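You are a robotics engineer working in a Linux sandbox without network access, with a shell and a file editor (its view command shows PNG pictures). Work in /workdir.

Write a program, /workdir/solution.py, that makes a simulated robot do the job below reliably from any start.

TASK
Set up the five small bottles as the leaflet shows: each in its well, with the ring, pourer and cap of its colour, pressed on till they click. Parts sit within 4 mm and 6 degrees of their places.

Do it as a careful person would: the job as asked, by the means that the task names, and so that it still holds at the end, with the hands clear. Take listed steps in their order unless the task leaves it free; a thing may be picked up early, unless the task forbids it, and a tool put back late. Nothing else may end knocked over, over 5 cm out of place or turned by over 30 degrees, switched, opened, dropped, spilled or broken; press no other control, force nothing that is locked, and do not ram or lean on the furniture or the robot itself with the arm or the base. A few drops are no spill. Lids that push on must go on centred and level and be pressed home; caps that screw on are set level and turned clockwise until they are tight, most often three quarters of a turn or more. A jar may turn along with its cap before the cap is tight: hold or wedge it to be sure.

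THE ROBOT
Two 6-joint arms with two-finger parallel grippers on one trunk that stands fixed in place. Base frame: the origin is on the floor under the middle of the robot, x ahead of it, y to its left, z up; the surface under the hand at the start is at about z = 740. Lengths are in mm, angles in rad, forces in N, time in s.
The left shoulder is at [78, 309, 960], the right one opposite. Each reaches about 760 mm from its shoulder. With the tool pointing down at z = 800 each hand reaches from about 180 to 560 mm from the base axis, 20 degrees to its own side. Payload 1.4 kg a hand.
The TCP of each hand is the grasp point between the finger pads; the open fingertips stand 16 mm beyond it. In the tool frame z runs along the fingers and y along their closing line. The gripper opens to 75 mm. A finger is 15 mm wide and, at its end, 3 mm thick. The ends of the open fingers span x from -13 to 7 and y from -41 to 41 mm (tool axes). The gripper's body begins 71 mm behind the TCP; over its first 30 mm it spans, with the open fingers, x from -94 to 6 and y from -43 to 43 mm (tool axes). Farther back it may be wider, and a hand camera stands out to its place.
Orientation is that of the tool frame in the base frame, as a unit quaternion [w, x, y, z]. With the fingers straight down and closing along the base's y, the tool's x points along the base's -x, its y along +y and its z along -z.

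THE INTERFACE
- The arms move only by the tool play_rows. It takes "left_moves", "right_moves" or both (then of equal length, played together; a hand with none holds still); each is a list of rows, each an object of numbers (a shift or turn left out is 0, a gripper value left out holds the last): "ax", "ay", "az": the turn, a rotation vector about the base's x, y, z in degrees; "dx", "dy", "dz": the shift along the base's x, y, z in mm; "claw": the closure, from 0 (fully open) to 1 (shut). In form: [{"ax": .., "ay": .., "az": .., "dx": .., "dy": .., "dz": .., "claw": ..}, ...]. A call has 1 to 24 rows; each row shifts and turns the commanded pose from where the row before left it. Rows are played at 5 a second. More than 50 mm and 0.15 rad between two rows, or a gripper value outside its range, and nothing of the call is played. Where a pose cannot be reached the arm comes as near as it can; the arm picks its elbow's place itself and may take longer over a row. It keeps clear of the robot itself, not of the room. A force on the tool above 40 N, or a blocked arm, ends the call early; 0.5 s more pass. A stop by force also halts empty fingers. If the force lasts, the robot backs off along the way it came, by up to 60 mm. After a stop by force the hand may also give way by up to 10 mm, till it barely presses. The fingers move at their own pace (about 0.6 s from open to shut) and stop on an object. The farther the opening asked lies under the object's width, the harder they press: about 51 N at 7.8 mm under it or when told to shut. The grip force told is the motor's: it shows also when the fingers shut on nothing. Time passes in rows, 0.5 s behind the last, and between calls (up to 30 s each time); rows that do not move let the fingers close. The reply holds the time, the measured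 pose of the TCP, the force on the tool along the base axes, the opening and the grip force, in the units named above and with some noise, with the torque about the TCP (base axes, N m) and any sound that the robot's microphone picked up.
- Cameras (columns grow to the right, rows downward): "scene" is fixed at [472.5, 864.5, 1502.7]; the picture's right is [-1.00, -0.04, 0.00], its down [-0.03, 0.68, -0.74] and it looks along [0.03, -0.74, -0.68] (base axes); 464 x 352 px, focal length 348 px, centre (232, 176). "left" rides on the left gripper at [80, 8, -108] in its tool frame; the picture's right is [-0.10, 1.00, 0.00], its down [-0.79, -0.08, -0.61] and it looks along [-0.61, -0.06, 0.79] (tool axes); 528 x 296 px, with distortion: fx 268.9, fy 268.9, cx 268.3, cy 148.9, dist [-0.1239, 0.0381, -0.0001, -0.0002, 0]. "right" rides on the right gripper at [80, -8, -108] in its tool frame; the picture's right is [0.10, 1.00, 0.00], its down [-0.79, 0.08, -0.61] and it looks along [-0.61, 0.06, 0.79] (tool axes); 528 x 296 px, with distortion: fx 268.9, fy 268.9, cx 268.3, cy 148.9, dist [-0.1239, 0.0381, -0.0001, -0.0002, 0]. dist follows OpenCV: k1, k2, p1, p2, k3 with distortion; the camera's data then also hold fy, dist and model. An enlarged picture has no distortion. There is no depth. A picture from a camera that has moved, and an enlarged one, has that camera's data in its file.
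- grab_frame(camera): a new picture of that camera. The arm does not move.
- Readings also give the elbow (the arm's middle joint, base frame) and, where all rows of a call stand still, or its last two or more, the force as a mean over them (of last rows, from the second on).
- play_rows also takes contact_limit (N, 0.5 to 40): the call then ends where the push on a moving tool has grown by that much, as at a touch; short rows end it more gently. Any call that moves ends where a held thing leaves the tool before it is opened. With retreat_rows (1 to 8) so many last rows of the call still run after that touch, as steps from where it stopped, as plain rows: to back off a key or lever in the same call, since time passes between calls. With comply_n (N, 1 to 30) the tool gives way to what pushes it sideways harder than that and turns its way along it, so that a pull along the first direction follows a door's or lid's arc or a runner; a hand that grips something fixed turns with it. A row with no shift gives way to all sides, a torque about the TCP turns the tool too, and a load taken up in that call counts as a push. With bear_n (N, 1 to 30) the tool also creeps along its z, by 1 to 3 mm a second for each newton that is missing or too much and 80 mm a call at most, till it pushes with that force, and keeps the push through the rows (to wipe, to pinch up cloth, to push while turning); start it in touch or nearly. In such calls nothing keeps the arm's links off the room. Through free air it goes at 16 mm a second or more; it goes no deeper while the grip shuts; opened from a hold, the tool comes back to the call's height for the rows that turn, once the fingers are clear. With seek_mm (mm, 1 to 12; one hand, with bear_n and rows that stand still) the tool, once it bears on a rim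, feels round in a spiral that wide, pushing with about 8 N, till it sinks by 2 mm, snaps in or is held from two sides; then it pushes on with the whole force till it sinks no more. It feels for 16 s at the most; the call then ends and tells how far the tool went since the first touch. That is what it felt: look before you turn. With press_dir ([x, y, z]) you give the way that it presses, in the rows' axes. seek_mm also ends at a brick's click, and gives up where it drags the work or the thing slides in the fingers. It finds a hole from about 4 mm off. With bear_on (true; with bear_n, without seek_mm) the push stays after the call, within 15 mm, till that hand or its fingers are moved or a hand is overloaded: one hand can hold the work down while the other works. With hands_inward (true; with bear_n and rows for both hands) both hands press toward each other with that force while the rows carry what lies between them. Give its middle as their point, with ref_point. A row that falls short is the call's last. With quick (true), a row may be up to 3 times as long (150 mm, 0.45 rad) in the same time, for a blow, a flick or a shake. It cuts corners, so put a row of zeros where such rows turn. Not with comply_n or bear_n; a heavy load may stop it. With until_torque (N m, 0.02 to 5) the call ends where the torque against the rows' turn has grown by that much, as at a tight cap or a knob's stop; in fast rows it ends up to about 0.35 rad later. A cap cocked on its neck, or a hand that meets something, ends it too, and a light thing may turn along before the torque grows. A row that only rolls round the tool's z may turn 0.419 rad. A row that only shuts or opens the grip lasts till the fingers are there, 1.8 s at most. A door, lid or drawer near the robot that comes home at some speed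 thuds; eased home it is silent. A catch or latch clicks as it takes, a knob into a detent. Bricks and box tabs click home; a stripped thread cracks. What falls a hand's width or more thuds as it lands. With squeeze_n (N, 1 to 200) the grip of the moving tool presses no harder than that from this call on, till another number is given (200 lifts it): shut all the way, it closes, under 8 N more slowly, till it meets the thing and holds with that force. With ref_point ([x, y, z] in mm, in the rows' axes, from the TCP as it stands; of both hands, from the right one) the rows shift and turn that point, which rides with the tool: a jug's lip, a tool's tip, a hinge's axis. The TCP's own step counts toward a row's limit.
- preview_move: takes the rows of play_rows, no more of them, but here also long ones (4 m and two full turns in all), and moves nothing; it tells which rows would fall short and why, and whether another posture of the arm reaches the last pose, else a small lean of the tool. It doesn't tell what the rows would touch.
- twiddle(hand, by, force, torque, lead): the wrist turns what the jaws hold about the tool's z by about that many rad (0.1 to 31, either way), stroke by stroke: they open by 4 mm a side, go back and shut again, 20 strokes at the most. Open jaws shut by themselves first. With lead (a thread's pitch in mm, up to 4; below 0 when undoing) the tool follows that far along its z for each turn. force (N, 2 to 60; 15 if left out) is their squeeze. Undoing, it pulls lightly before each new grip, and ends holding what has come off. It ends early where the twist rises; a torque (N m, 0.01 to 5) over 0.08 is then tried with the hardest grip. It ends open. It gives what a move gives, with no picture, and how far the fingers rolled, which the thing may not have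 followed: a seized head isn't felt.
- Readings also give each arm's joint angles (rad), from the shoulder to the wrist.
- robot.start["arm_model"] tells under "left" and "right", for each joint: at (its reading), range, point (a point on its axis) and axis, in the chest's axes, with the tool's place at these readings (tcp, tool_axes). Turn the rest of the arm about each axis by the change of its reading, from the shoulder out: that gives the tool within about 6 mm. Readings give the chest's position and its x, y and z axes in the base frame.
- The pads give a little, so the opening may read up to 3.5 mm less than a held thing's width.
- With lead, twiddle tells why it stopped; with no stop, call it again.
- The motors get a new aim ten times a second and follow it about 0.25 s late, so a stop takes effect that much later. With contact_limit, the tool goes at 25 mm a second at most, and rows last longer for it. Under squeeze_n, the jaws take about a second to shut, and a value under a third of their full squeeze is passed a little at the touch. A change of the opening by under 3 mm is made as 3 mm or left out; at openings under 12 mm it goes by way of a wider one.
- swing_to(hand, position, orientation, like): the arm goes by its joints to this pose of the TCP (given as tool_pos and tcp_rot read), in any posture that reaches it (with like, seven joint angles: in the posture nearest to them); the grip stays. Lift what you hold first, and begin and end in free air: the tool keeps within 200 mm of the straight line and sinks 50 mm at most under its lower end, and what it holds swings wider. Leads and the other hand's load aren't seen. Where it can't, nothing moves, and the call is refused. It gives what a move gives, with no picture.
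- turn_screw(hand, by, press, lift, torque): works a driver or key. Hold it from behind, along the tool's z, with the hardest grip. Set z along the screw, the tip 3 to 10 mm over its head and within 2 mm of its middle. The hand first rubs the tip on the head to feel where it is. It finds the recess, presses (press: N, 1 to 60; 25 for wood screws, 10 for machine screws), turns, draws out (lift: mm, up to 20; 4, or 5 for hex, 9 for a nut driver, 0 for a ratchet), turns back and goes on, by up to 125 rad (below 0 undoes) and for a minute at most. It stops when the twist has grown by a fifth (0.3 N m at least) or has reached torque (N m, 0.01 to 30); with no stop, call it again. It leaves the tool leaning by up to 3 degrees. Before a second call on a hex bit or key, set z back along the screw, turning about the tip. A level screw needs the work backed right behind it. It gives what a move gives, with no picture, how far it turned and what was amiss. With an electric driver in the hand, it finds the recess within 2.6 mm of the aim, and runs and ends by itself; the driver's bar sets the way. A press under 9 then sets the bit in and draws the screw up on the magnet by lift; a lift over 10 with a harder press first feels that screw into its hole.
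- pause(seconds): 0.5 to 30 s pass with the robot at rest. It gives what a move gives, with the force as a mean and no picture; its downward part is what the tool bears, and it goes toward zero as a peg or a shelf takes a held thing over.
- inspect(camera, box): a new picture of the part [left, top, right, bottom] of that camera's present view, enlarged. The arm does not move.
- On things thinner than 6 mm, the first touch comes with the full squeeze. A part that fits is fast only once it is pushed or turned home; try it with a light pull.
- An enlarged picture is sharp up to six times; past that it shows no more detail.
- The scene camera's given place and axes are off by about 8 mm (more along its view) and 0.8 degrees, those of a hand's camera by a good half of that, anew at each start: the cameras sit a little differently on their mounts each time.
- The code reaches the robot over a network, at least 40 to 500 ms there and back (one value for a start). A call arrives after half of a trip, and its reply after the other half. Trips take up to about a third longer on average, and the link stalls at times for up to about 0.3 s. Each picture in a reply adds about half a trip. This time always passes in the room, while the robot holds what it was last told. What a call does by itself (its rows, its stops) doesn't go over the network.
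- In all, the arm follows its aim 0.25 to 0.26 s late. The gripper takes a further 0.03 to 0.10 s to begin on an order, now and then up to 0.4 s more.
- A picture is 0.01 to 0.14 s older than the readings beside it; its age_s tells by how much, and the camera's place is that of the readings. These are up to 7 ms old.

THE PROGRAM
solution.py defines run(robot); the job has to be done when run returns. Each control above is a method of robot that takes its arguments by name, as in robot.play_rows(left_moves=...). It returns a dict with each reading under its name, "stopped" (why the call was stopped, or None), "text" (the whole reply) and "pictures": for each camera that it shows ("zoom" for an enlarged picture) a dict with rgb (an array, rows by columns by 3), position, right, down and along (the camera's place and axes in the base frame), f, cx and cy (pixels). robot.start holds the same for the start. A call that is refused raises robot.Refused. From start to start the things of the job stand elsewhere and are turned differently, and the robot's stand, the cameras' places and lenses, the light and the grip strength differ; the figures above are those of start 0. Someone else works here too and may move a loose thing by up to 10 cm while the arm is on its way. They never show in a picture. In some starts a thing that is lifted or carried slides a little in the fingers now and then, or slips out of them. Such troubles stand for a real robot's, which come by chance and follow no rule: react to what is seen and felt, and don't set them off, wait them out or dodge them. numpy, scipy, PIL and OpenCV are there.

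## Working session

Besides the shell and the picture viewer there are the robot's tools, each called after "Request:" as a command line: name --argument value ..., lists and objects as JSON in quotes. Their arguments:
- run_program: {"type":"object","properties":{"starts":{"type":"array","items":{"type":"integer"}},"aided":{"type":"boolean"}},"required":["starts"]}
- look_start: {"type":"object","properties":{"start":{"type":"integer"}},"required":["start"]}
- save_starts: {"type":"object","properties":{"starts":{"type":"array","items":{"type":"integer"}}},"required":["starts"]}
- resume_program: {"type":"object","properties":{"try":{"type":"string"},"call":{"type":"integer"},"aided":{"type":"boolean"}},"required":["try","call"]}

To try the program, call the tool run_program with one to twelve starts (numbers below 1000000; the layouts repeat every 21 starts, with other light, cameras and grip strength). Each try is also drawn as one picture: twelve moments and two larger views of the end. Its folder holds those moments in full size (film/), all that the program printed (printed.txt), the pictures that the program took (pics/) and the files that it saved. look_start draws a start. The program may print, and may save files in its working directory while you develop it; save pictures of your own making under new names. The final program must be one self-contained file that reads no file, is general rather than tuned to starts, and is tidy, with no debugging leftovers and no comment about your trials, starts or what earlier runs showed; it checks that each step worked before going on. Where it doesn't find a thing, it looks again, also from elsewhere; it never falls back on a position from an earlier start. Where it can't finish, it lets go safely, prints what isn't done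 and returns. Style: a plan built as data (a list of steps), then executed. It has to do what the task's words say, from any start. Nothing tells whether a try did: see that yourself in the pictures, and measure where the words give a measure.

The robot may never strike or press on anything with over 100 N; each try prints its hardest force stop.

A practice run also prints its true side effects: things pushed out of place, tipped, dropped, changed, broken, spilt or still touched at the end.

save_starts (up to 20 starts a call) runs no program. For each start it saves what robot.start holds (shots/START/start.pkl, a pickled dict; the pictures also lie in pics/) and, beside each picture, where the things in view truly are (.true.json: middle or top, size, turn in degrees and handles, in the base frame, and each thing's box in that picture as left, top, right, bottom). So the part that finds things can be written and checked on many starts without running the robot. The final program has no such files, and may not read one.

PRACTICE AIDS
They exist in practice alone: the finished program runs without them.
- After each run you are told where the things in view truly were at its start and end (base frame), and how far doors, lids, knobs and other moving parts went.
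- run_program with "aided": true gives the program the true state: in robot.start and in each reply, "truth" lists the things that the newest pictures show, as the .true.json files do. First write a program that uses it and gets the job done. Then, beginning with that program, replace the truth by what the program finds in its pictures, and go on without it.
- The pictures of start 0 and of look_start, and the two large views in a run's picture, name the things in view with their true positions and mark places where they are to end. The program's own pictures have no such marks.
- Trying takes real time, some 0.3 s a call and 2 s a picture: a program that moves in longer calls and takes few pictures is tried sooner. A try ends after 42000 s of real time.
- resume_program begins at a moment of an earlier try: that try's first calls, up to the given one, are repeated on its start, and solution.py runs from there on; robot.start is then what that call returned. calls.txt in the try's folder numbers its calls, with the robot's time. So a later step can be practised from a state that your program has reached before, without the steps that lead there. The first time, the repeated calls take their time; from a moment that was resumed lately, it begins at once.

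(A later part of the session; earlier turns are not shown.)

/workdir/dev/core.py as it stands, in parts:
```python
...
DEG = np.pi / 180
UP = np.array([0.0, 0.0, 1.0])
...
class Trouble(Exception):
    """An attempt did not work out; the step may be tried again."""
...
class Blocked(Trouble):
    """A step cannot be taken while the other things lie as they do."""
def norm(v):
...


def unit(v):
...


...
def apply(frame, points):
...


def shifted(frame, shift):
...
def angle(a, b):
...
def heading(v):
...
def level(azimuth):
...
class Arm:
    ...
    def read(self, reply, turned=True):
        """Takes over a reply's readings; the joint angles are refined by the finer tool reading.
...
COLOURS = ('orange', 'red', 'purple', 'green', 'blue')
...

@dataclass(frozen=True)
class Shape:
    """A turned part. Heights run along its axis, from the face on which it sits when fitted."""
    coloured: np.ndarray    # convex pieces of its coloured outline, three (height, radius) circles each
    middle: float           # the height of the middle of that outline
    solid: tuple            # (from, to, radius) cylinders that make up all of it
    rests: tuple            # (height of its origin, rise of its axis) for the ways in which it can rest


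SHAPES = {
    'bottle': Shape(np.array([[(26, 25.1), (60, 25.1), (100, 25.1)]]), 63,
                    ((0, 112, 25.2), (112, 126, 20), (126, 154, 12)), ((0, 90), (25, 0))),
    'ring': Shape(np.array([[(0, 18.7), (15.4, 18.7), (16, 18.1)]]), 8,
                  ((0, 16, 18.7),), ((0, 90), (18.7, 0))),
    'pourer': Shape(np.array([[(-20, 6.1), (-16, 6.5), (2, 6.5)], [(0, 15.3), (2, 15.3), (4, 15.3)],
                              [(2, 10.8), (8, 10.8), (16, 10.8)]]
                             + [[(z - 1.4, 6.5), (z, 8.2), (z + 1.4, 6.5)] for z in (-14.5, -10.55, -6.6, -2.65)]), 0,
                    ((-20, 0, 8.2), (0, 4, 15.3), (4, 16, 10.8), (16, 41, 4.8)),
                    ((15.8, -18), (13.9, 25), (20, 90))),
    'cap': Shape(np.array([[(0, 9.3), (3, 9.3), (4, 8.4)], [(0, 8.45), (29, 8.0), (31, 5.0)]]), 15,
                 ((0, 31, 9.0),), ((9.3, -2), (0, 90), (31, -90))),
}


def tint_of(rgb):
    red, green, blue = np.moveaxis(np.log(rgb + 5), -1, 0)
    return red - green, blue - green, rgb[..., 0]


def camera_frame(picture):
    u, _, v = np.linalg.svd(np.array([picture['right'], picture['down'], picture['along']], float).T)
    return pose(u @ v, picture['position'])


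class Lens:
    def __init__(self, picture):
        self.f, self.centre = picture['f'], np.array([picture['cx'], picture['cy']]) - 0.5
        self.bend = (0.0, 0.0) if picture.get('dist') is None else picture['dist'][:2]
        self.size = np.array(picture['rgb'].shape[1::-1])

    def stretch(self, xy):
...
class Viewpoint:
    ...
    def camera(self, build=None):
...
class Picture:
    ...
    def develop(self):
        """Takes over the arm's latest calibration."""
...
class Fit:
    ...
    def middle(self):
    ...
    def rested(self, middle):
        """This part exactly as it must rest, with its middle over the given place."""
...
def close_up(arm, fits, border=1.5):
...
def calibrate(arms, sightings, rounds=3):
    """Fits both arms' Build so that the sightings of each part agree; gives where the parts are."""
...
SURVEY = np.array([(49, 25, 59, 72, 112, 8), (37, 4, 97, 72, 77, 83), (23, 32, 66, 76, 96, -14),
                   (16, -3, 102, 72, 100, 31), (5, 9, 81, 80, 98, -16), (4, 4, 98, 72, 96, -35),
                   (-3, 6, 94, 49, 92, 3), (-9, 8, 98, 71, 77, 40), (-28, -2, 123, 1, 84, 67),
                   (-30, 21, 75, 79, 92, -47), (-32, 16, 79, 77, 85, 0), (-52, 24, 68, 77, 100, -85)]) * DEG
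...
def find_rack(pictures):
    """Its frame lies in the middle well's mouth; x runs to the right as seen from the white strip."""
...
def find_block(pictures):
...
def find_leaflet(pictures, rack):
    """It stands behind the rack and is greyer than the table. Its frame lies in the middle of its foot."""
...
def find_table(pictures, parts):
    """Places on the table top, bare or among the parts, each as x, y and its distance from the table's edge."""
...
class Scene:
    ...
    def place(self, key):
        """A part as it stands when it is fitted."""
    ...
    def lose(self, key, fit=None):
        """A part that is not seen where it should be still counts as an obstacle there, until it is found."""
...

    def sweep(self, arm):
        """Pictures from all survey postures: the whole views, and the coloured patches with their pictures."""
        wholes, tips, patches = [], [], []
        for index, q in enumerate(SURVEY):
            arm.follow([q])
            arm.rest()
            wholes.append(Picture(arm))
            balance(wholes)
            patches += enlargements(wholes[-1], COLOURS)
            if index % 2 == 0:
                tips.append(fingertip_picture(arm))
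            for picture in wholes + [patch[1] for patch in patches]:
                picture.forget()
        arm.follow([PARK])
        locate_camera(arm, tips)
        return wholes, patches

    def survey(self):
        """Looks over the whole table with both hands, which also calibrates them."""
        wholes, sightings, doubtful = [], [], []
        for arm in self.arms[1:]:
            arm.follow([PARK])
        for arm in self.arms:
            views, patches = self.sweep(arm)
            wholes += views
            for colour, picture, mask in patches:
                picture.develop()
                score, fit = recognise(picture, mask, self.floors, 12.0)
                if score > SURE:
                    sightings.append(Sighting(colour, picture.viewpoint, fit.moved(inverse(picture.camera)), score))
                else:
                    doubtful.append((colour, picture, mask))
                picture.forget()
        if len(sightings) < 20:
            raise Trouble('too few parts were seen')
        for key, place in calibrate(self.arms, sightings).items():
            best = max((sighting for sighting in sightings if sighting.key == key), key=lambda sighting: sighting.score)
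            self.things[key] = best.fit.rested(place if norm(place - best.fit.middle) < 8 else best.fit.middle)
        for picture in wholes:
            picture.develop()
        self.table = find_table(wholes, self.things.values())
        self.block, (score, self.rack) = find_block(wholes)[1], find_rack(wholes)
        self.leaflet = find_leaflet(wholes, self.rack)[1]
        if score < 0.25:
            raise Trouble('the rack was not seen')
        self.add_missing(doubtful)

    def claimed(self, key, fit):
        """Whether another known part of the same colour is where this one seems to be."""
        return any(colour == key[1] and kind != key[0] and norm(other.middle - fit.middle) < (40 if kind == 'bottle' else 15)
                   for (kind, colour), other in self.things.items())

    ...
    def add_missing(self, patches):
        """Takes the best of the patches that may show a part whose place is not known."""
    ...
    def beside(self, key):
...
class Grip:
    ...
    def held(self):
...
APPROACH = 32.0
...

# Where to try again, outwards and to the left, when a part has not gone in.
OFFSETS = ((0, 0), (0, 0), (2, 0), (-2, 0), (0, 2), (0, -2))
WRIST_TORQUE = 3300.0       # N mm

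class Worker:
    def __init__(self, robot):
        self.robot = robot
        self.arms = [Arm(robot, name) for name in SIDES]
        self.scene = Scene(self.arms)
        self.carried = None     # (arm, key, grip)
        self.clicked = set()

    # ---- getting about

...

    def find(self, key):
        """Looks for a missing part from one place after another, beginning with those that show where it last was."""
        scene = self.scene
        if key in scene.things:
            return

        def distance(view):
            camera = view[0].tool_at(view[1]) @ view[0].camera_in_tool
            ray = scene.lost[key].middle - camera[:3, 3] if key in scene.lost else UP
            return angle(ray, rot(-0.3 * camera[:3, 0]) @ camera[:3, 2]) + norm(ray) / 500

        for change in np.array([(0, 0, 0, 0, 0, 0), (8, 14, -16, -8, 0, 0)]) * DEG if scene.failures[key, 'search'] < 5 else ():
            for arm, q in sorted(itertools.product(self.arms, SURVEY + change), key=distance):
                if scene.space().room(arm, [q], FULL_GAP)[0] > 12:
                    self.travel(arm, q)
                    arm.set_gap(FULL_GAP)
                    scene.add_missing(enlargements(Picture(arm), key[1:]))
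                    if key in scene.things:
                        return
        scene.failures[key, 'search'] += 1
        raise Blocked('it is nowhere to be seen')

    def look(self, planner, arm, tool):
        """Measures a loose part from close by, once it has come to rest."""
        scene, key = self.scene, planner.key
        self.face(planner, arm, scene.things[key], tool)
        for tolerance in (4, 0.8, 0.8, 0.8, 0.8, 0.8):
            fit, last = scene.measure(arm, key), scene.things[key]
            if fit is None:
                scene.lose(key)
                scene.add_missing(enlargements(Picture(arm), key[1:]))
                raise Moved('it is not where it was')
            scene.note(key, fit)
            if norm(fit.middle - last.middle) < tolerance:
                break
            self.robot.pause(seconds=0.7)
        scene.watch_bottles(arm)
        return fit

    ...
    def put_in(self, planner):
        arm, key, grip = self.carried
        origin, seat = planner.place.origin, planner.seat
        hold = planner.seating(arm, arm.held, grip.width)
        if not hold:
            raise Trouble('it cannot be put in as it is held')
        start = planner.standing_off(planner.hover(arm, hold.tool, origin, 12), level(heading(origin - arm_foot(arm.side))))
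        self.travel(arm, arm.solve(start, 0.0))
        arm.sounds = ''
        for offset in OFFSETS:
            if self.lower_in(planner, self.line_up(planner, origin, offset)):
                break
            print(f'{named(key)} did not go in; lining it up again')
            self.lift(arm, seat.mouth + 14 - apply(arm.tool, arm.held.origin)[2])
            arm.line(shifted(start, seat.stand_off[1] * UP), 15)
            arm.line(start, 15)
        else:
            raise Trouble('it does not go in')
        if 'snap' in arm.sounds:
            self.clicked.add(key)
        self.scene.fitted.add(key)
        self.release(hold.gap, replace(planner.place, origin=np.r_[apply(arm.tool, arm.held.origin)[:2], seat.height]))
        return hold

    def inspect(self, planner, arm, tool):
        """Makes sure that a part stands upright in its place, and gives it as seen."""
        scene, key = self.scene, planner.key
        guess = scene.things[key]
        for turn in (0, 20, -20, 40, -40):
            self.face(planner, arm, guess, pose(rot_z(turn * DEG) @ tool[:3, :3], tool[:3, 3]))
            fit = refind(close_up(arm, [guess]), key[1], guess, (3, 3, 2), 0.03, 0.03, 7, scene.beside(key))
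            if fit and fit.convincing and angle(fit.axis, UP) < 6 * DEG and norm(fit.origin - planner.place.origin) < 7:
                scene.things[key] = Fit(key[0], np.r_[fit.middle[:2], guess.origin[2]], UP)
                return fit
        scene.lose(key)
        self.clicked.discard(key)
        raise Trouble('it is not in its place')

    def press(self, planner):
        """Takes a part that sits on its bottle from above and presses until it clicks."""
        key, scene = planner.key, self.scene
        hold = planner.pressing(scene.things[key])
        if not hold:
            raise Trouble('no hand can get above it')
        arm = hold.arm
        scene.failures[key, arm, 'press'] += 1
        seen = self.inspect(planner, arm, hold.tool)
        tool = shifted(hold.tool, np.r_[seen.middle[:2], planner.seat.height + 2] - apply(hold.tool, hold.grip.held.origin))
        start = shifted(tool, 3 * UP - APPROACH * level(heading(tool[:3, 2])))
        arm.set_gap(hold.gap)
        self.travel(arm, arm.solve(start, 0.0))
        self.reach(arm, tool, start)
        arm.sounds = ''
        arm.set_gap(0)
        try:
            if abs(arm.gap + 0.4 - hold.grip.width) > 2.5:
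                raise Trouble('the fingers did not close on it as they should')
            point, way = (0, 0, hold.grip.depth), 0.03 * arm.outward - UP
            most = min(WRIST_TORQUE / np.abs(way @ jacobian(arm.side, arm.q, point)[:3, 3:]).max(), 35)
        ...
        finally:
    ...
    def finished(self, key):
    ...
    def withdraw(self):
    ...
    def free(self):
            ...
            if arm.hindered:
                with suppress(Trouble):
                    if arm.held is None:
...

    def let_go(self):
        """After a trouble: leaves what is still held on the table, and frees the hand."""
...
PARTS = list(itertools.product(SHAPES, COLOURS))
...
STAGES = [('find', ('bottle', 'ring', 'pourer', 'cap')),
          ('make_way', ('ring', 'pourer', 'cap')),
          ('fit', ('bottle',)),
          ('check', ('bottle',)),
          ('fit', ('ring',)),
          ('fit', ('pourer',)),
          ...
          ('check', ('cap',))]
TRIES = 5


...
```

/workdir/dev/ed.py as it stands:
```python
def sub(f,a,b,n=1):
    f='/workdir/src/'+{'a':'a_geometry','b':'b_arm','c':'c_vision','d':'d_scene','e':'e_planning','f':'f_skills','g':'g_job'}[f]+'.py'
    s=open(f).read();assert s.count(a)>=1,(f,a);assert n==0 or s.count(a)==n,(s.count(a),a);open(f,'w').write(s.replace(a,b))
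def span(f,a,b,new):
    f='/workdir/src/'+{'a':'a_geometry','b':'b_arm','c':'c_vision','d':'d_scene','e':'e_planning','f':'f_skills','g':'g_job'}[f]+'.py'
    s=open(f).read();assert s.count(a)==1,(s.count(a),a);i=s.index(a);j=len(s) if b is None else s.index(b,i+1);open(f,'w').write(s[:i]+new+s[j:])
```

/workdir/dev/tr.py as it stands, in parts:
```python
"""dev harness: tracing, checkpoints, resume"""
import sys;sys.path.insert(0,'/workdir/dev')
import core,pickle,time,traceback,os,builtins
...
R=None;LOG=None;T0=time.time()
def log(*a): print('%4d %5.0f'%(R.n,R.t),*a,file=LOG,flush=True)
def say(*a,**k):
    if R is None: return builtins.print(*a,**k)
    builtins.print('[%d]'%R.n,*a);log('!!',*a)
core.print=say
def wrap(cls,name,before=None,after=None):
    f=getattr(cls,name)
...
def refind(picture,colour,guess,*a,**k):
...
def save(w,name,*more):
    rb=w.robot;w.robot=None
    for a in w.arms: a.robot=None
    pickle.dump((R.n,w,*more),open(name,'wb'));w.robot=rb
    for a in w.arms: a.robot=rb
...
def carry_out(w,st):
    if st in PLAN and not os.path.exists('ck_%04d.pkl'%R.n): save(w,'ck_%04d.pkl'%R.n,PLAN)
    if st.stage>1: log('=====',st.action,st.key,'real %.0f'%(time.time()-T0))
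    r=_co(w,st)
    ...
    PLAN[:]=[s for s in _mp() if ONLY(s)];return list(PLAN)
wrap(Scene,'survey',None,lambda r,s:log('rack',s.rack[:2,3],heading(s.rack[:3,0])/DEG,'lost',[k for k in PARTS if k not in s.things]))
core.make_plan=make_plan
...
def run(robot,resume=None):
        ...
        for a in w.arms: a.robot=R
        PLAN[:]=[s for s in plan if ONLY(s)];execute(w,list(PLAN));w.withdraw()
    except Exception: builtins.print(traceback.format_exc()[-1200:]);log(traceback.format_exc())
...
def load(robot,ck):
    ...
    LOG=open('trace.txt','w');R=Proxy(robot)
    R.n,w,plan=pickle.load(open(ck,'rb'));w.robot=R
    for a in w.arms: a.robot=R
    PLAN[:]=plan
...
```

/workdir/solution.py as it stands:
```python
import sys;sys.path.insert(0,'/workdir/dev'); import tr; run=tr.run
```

View /workdir/pics/sheet.png

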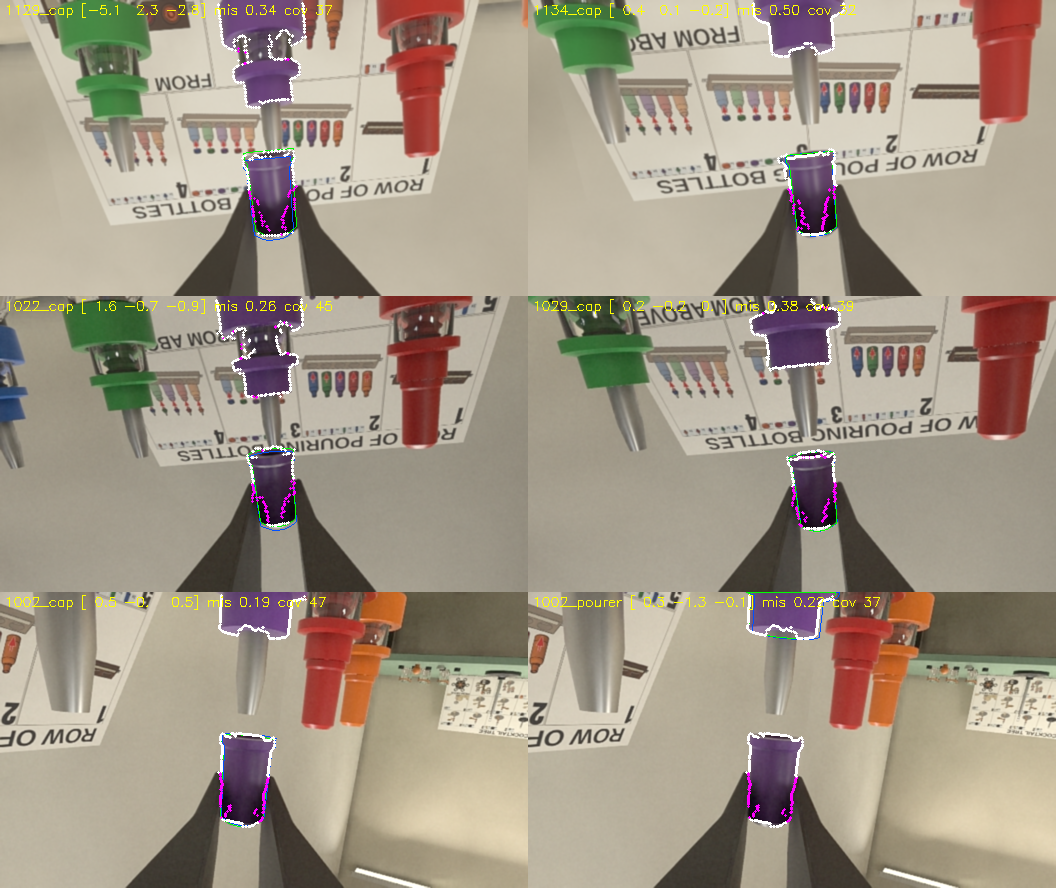

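```bash
cd /workdir/dev && cat > /tmp/e3.py <<'EOF'
import sys;sys.path.insert(0,'/workdir/dev')
from ed import *
# retries when a part does not go in
span('f','# Where to try again','WRIST_TORQUE','''# Where to try again, outwards and to the left, when a part has not gone in: with a guide to go by, and without.
OFFSETS = ((0, 0), (0, 0), (2, 0), (-2, 0), (0, 2), (0, -2))
WIDE_OFFSETS = ((0, 0), (2.5, 0), (-2.5, 0), (0, 2.5), (0, -2.5), (5, 0), (-5, 0))
''')
sub('f','for offset in OFFSETS:','for offset in OFFSETS if seat.guide else WIDE_OFFSETS:')
# inspect: depth is less certain
span('f','''            fit = refind(close_up(arm, [guess]), key[1], guess, (3, 3, 2), 0.03''','''        scene.lose(key)
        self.clicked.discard''','''            picture = close_up(arm, [guess])
            fit = refind(picture, key[1], guess, (3, 3, 2), 0.03, 0.03, 7, scene.beside(key))
            if fit and fit.convincing and angle(fit.axis, UP) < 6 * DEG:
                miss, ray = fit.origin - planner.place.origin, unit(fit.middle - picture.camera[:3, 3])
                if norm(miss - 0.5 * ray * (ray @ miss)) < 6.5:     # A picture tells distance less exactly.
                    scene.things[key] = Fit(key[0], np.r_[fit.middle[:2], guess.origin[2]], UP)
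                    return fit
''')
# press: further out after closing on nothing
sub('f','''        tool = shifted(hold.tool, np.r_[seen.middle[:2], planner.seat.height + 2] - apply(hold.tool, hold.grip.held.origin))
        start = shifted(tool, 3 * UP - APPROACH * level(heading(tool[:3, 2])))
''','''        ahead = level(heading(hold.tool[:3, 2]))
        origin = np.r_[seen.middle[:2], planner.seat.height + 2] + 2 * (scene.failures[key, arm, 'short'] % 3) * ahead
        tool = shifted(hold.tool, origin - apply(hold.tool, hold.grip.held.origin))
        start = shifted(tool, 3 * UP - APPROACH * ahead)
''')
sub('f','''            if abs(arm.gap + 0.4 - hold.grip.width) > 2.5:
                raise''','''            if abs(arm.gap + 0.4 - hold.grip.width) > 2.5:
                scene.failures[key, arm, 'short'] += 1
                raise''')
# survey as a step that can be repeated
sub('d','''    def sweep(self, arm):
        """Pictures from all survey postures: the whole views, and the coloured patches with their pictures."""
        wholes, tips, patches = [], [], []
        for index, q in enumerate(SURVEY):''','''    def sweep(self, arm, postures):
        """Pictures from all postures: the whole views, and the coloured patches with their pictures."""
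        wholes, tips, patches = [], [], []
        for index, q in enumerate(postures):''')
sub('d','''    def survey(self):''','''    def survey(self, postures):''')
sub('d','self.sweep(arm)','self.sweep(arm, postures)')
span('d','''        for key, place in calibrate(''','''    def claimed''','''        for key, place in calibrate(self.arms, sightings).items():
            best = max((sighting for sighting in sightings if sighting.key == key), key=lambda sighting: sighting.score)
            things[key] = best.fit.rested(place if norm(place - best.fit.middle) < 8 else best.fit.middle)
        for picture in wholes:
            picture.develop()
        score, rack = find_rack(wholes)
        if score < 0.25:
            raise Trouble('the rack was not seen')
        self.table, self.block = find_table(wholes, things.values()), find_block(wholes)[1]
        self.things, self.leaflet, self.rack = things, find_leaflet(wholes, rack)[1], rack
        self.add_missing(doubtful)

''')
sub('d','wholes, sightings, doubtful = [], [], []','wholes, sightings, doubtful, things = [], [], [], {}')
sub('f','''    def find(self, key):''','''    def survey(self):
        """Finds the furniture and the parts; each new attempt looks from other places."""
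        turns = (0, 7, -7, 13)
        attempt = self.scene.failures['survey']
        if attempt >= len(turns):
            raise Blocked('the job is nowhere to be seen')
        self.scene.failures['survey'] += 1
        self.scene.survey(SURVEY + np.eye(6)[0] * turns[attempt] * DEG)

    def find(self, key):''')
span('g','@dataclass',None,'''@dataclass(frozen=True)
class Step:
    stage: int              # steps of one stage may be taken in any order
    action: str
    key: tuple = None       # the part that it concerns, as (kind, colour)


def named(key):
    return f'the {key[1]} {key[0]}'


def make_plan():
    steps = [Step(stage, action, key) for stage, (action, kinds) in enumerate(STAGES, 1)
             for key in itertools.product(kinds, COLOURS)]
    return [Step(0, 'survey'), *steps, Step(len(STAGES) + 1, 'withdraw')]


def ready(worker, step):
    """Nothing is done before the table is known, and no part is fitted before those beneath it are."""
    if worker.scene.rack is None:
        return step.action == 'survey'
    if step.action not in ('fit', 'check'):
        return True
    kinds, (kind, colour) = list(SHAPES), step.key
    return all(worker.finished((below, colour)) for below in kinds[:kinds.index(kind)])


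def carry_out(worker, step):
    """Tries a step until it works; False if it has to wait or be given up."""
    for _ in range(TRIES if ready(worker, step) else 0):
        try:
            getattr(worker, step.action)(*[step.key] if step.key else [])
            return True
        except worker.setbacks as trouble:
            print(f'{named(step.key) if step.key else step.action}: {trouble}')
            worker.let_go()
            if isinstance(trouble, Blocked):
                break
    return False


def execute(worker, plan):
    for _, steps in itertools.groupby(plan, key=lambda step: step.stage):
        waiting = list(steps)
        for _ in range(ROUNDS):
            waiting = [step for step in waiting if not carry_out(worker, step)]


def run(robot):
    worker = Worker(robot)
    execute(worker, make_plan())
    undone = [named(key) for key in PARTS if not worker.finished(key)]
    print('Not done: ' + ', '.join(undone) if undone else 'All five bottles are set up.')
''')
sub('g','TRIES = 5\n','TRIES, ROUNDS = 5, 3\n')
sub('f','''        self.clicked = set()
''','''        self.clicked = set()
        self.setbacks = (Trouble, robot.Refused, ValueError, cv2.error)     # The last two come of useless pictures.
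''')
sub('f','with suppress(Trouble):','with suppress(*self.setbacks):',0)
EOF
python3 /tmp/e3.py && cd .. && python3 build.py && python3 - <<'EOF'
s=open('/workdir/dev/tr.py').read()
s=s.replace("    if st.stage>1: log(","    if st.stage>2 or st.stage==0: log(")
s=s.replace("    if st in PLAN and not os.path.exists(","    if st.stage and st in PLAN and not os.path.exists(")
s=s.replace("lambda r,s:log('rack'","lambda r,s,p:log('rack'")
s=s.replace("execute(w,list(PLAN));w.withdraw()","w.setbacks=(Trouble,R.Refused,ValueError,cv2.error);execute(w,list(PLAN))")
s=s.replace("    rb=w.robot;w.robot=None\n","    rb=w.robot;w.robot=None;sb=w.setbacks;w.setbacks=()\n").replace("open(name,'wb'));w.robot=rb","open(name,'wb'));w.robot=rb;w.setbacks=sb")
s=s.replace("    R.n,w,plan=pickle.load(open(ck,'rb'));w.robot=R\n","    R.n,w,plan=pickle.load(open(ck,'rb'));w.robot=R;w.setbacks=(Trouble,R.Refused,ValueError,cv2.error)\n")
s=s.replace("    builtins.print('[%d]'%R.n,*a);log('!!',*a)\n","    builtins.print('[%d]'%R.n,*a);log('!!',*a)\n    if sys.exc_info()[0] and not issubclass(sys.exc_info()[0],Trouble): builtins.print('EXC',traceback.format_exc()[-700:]);log(traceback.format_exc())\n")
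open('/workdir/dev/tr.py','w').write(s)
EOF
python3 -c "import sys;sys.path.insert(0,'dev');import tr;print(tr.core.make_plan()[:2],len(tr.core.make_plan()))"; cat build.py
```

```text
[Step(stage=0, action='survey', key=None), Step(stage=1, action='find', key=('bottle', 'orange'))] 67
import glob,sys
src='\n\n'.join(open(f).read() for f in sorted(glob.glob('/workdir/src/*.py')))
open('/workdir/dev/core.py','w').write(src)
if 'final' in sys.argv: open('/workdir/solution.py','w').write(src)
```

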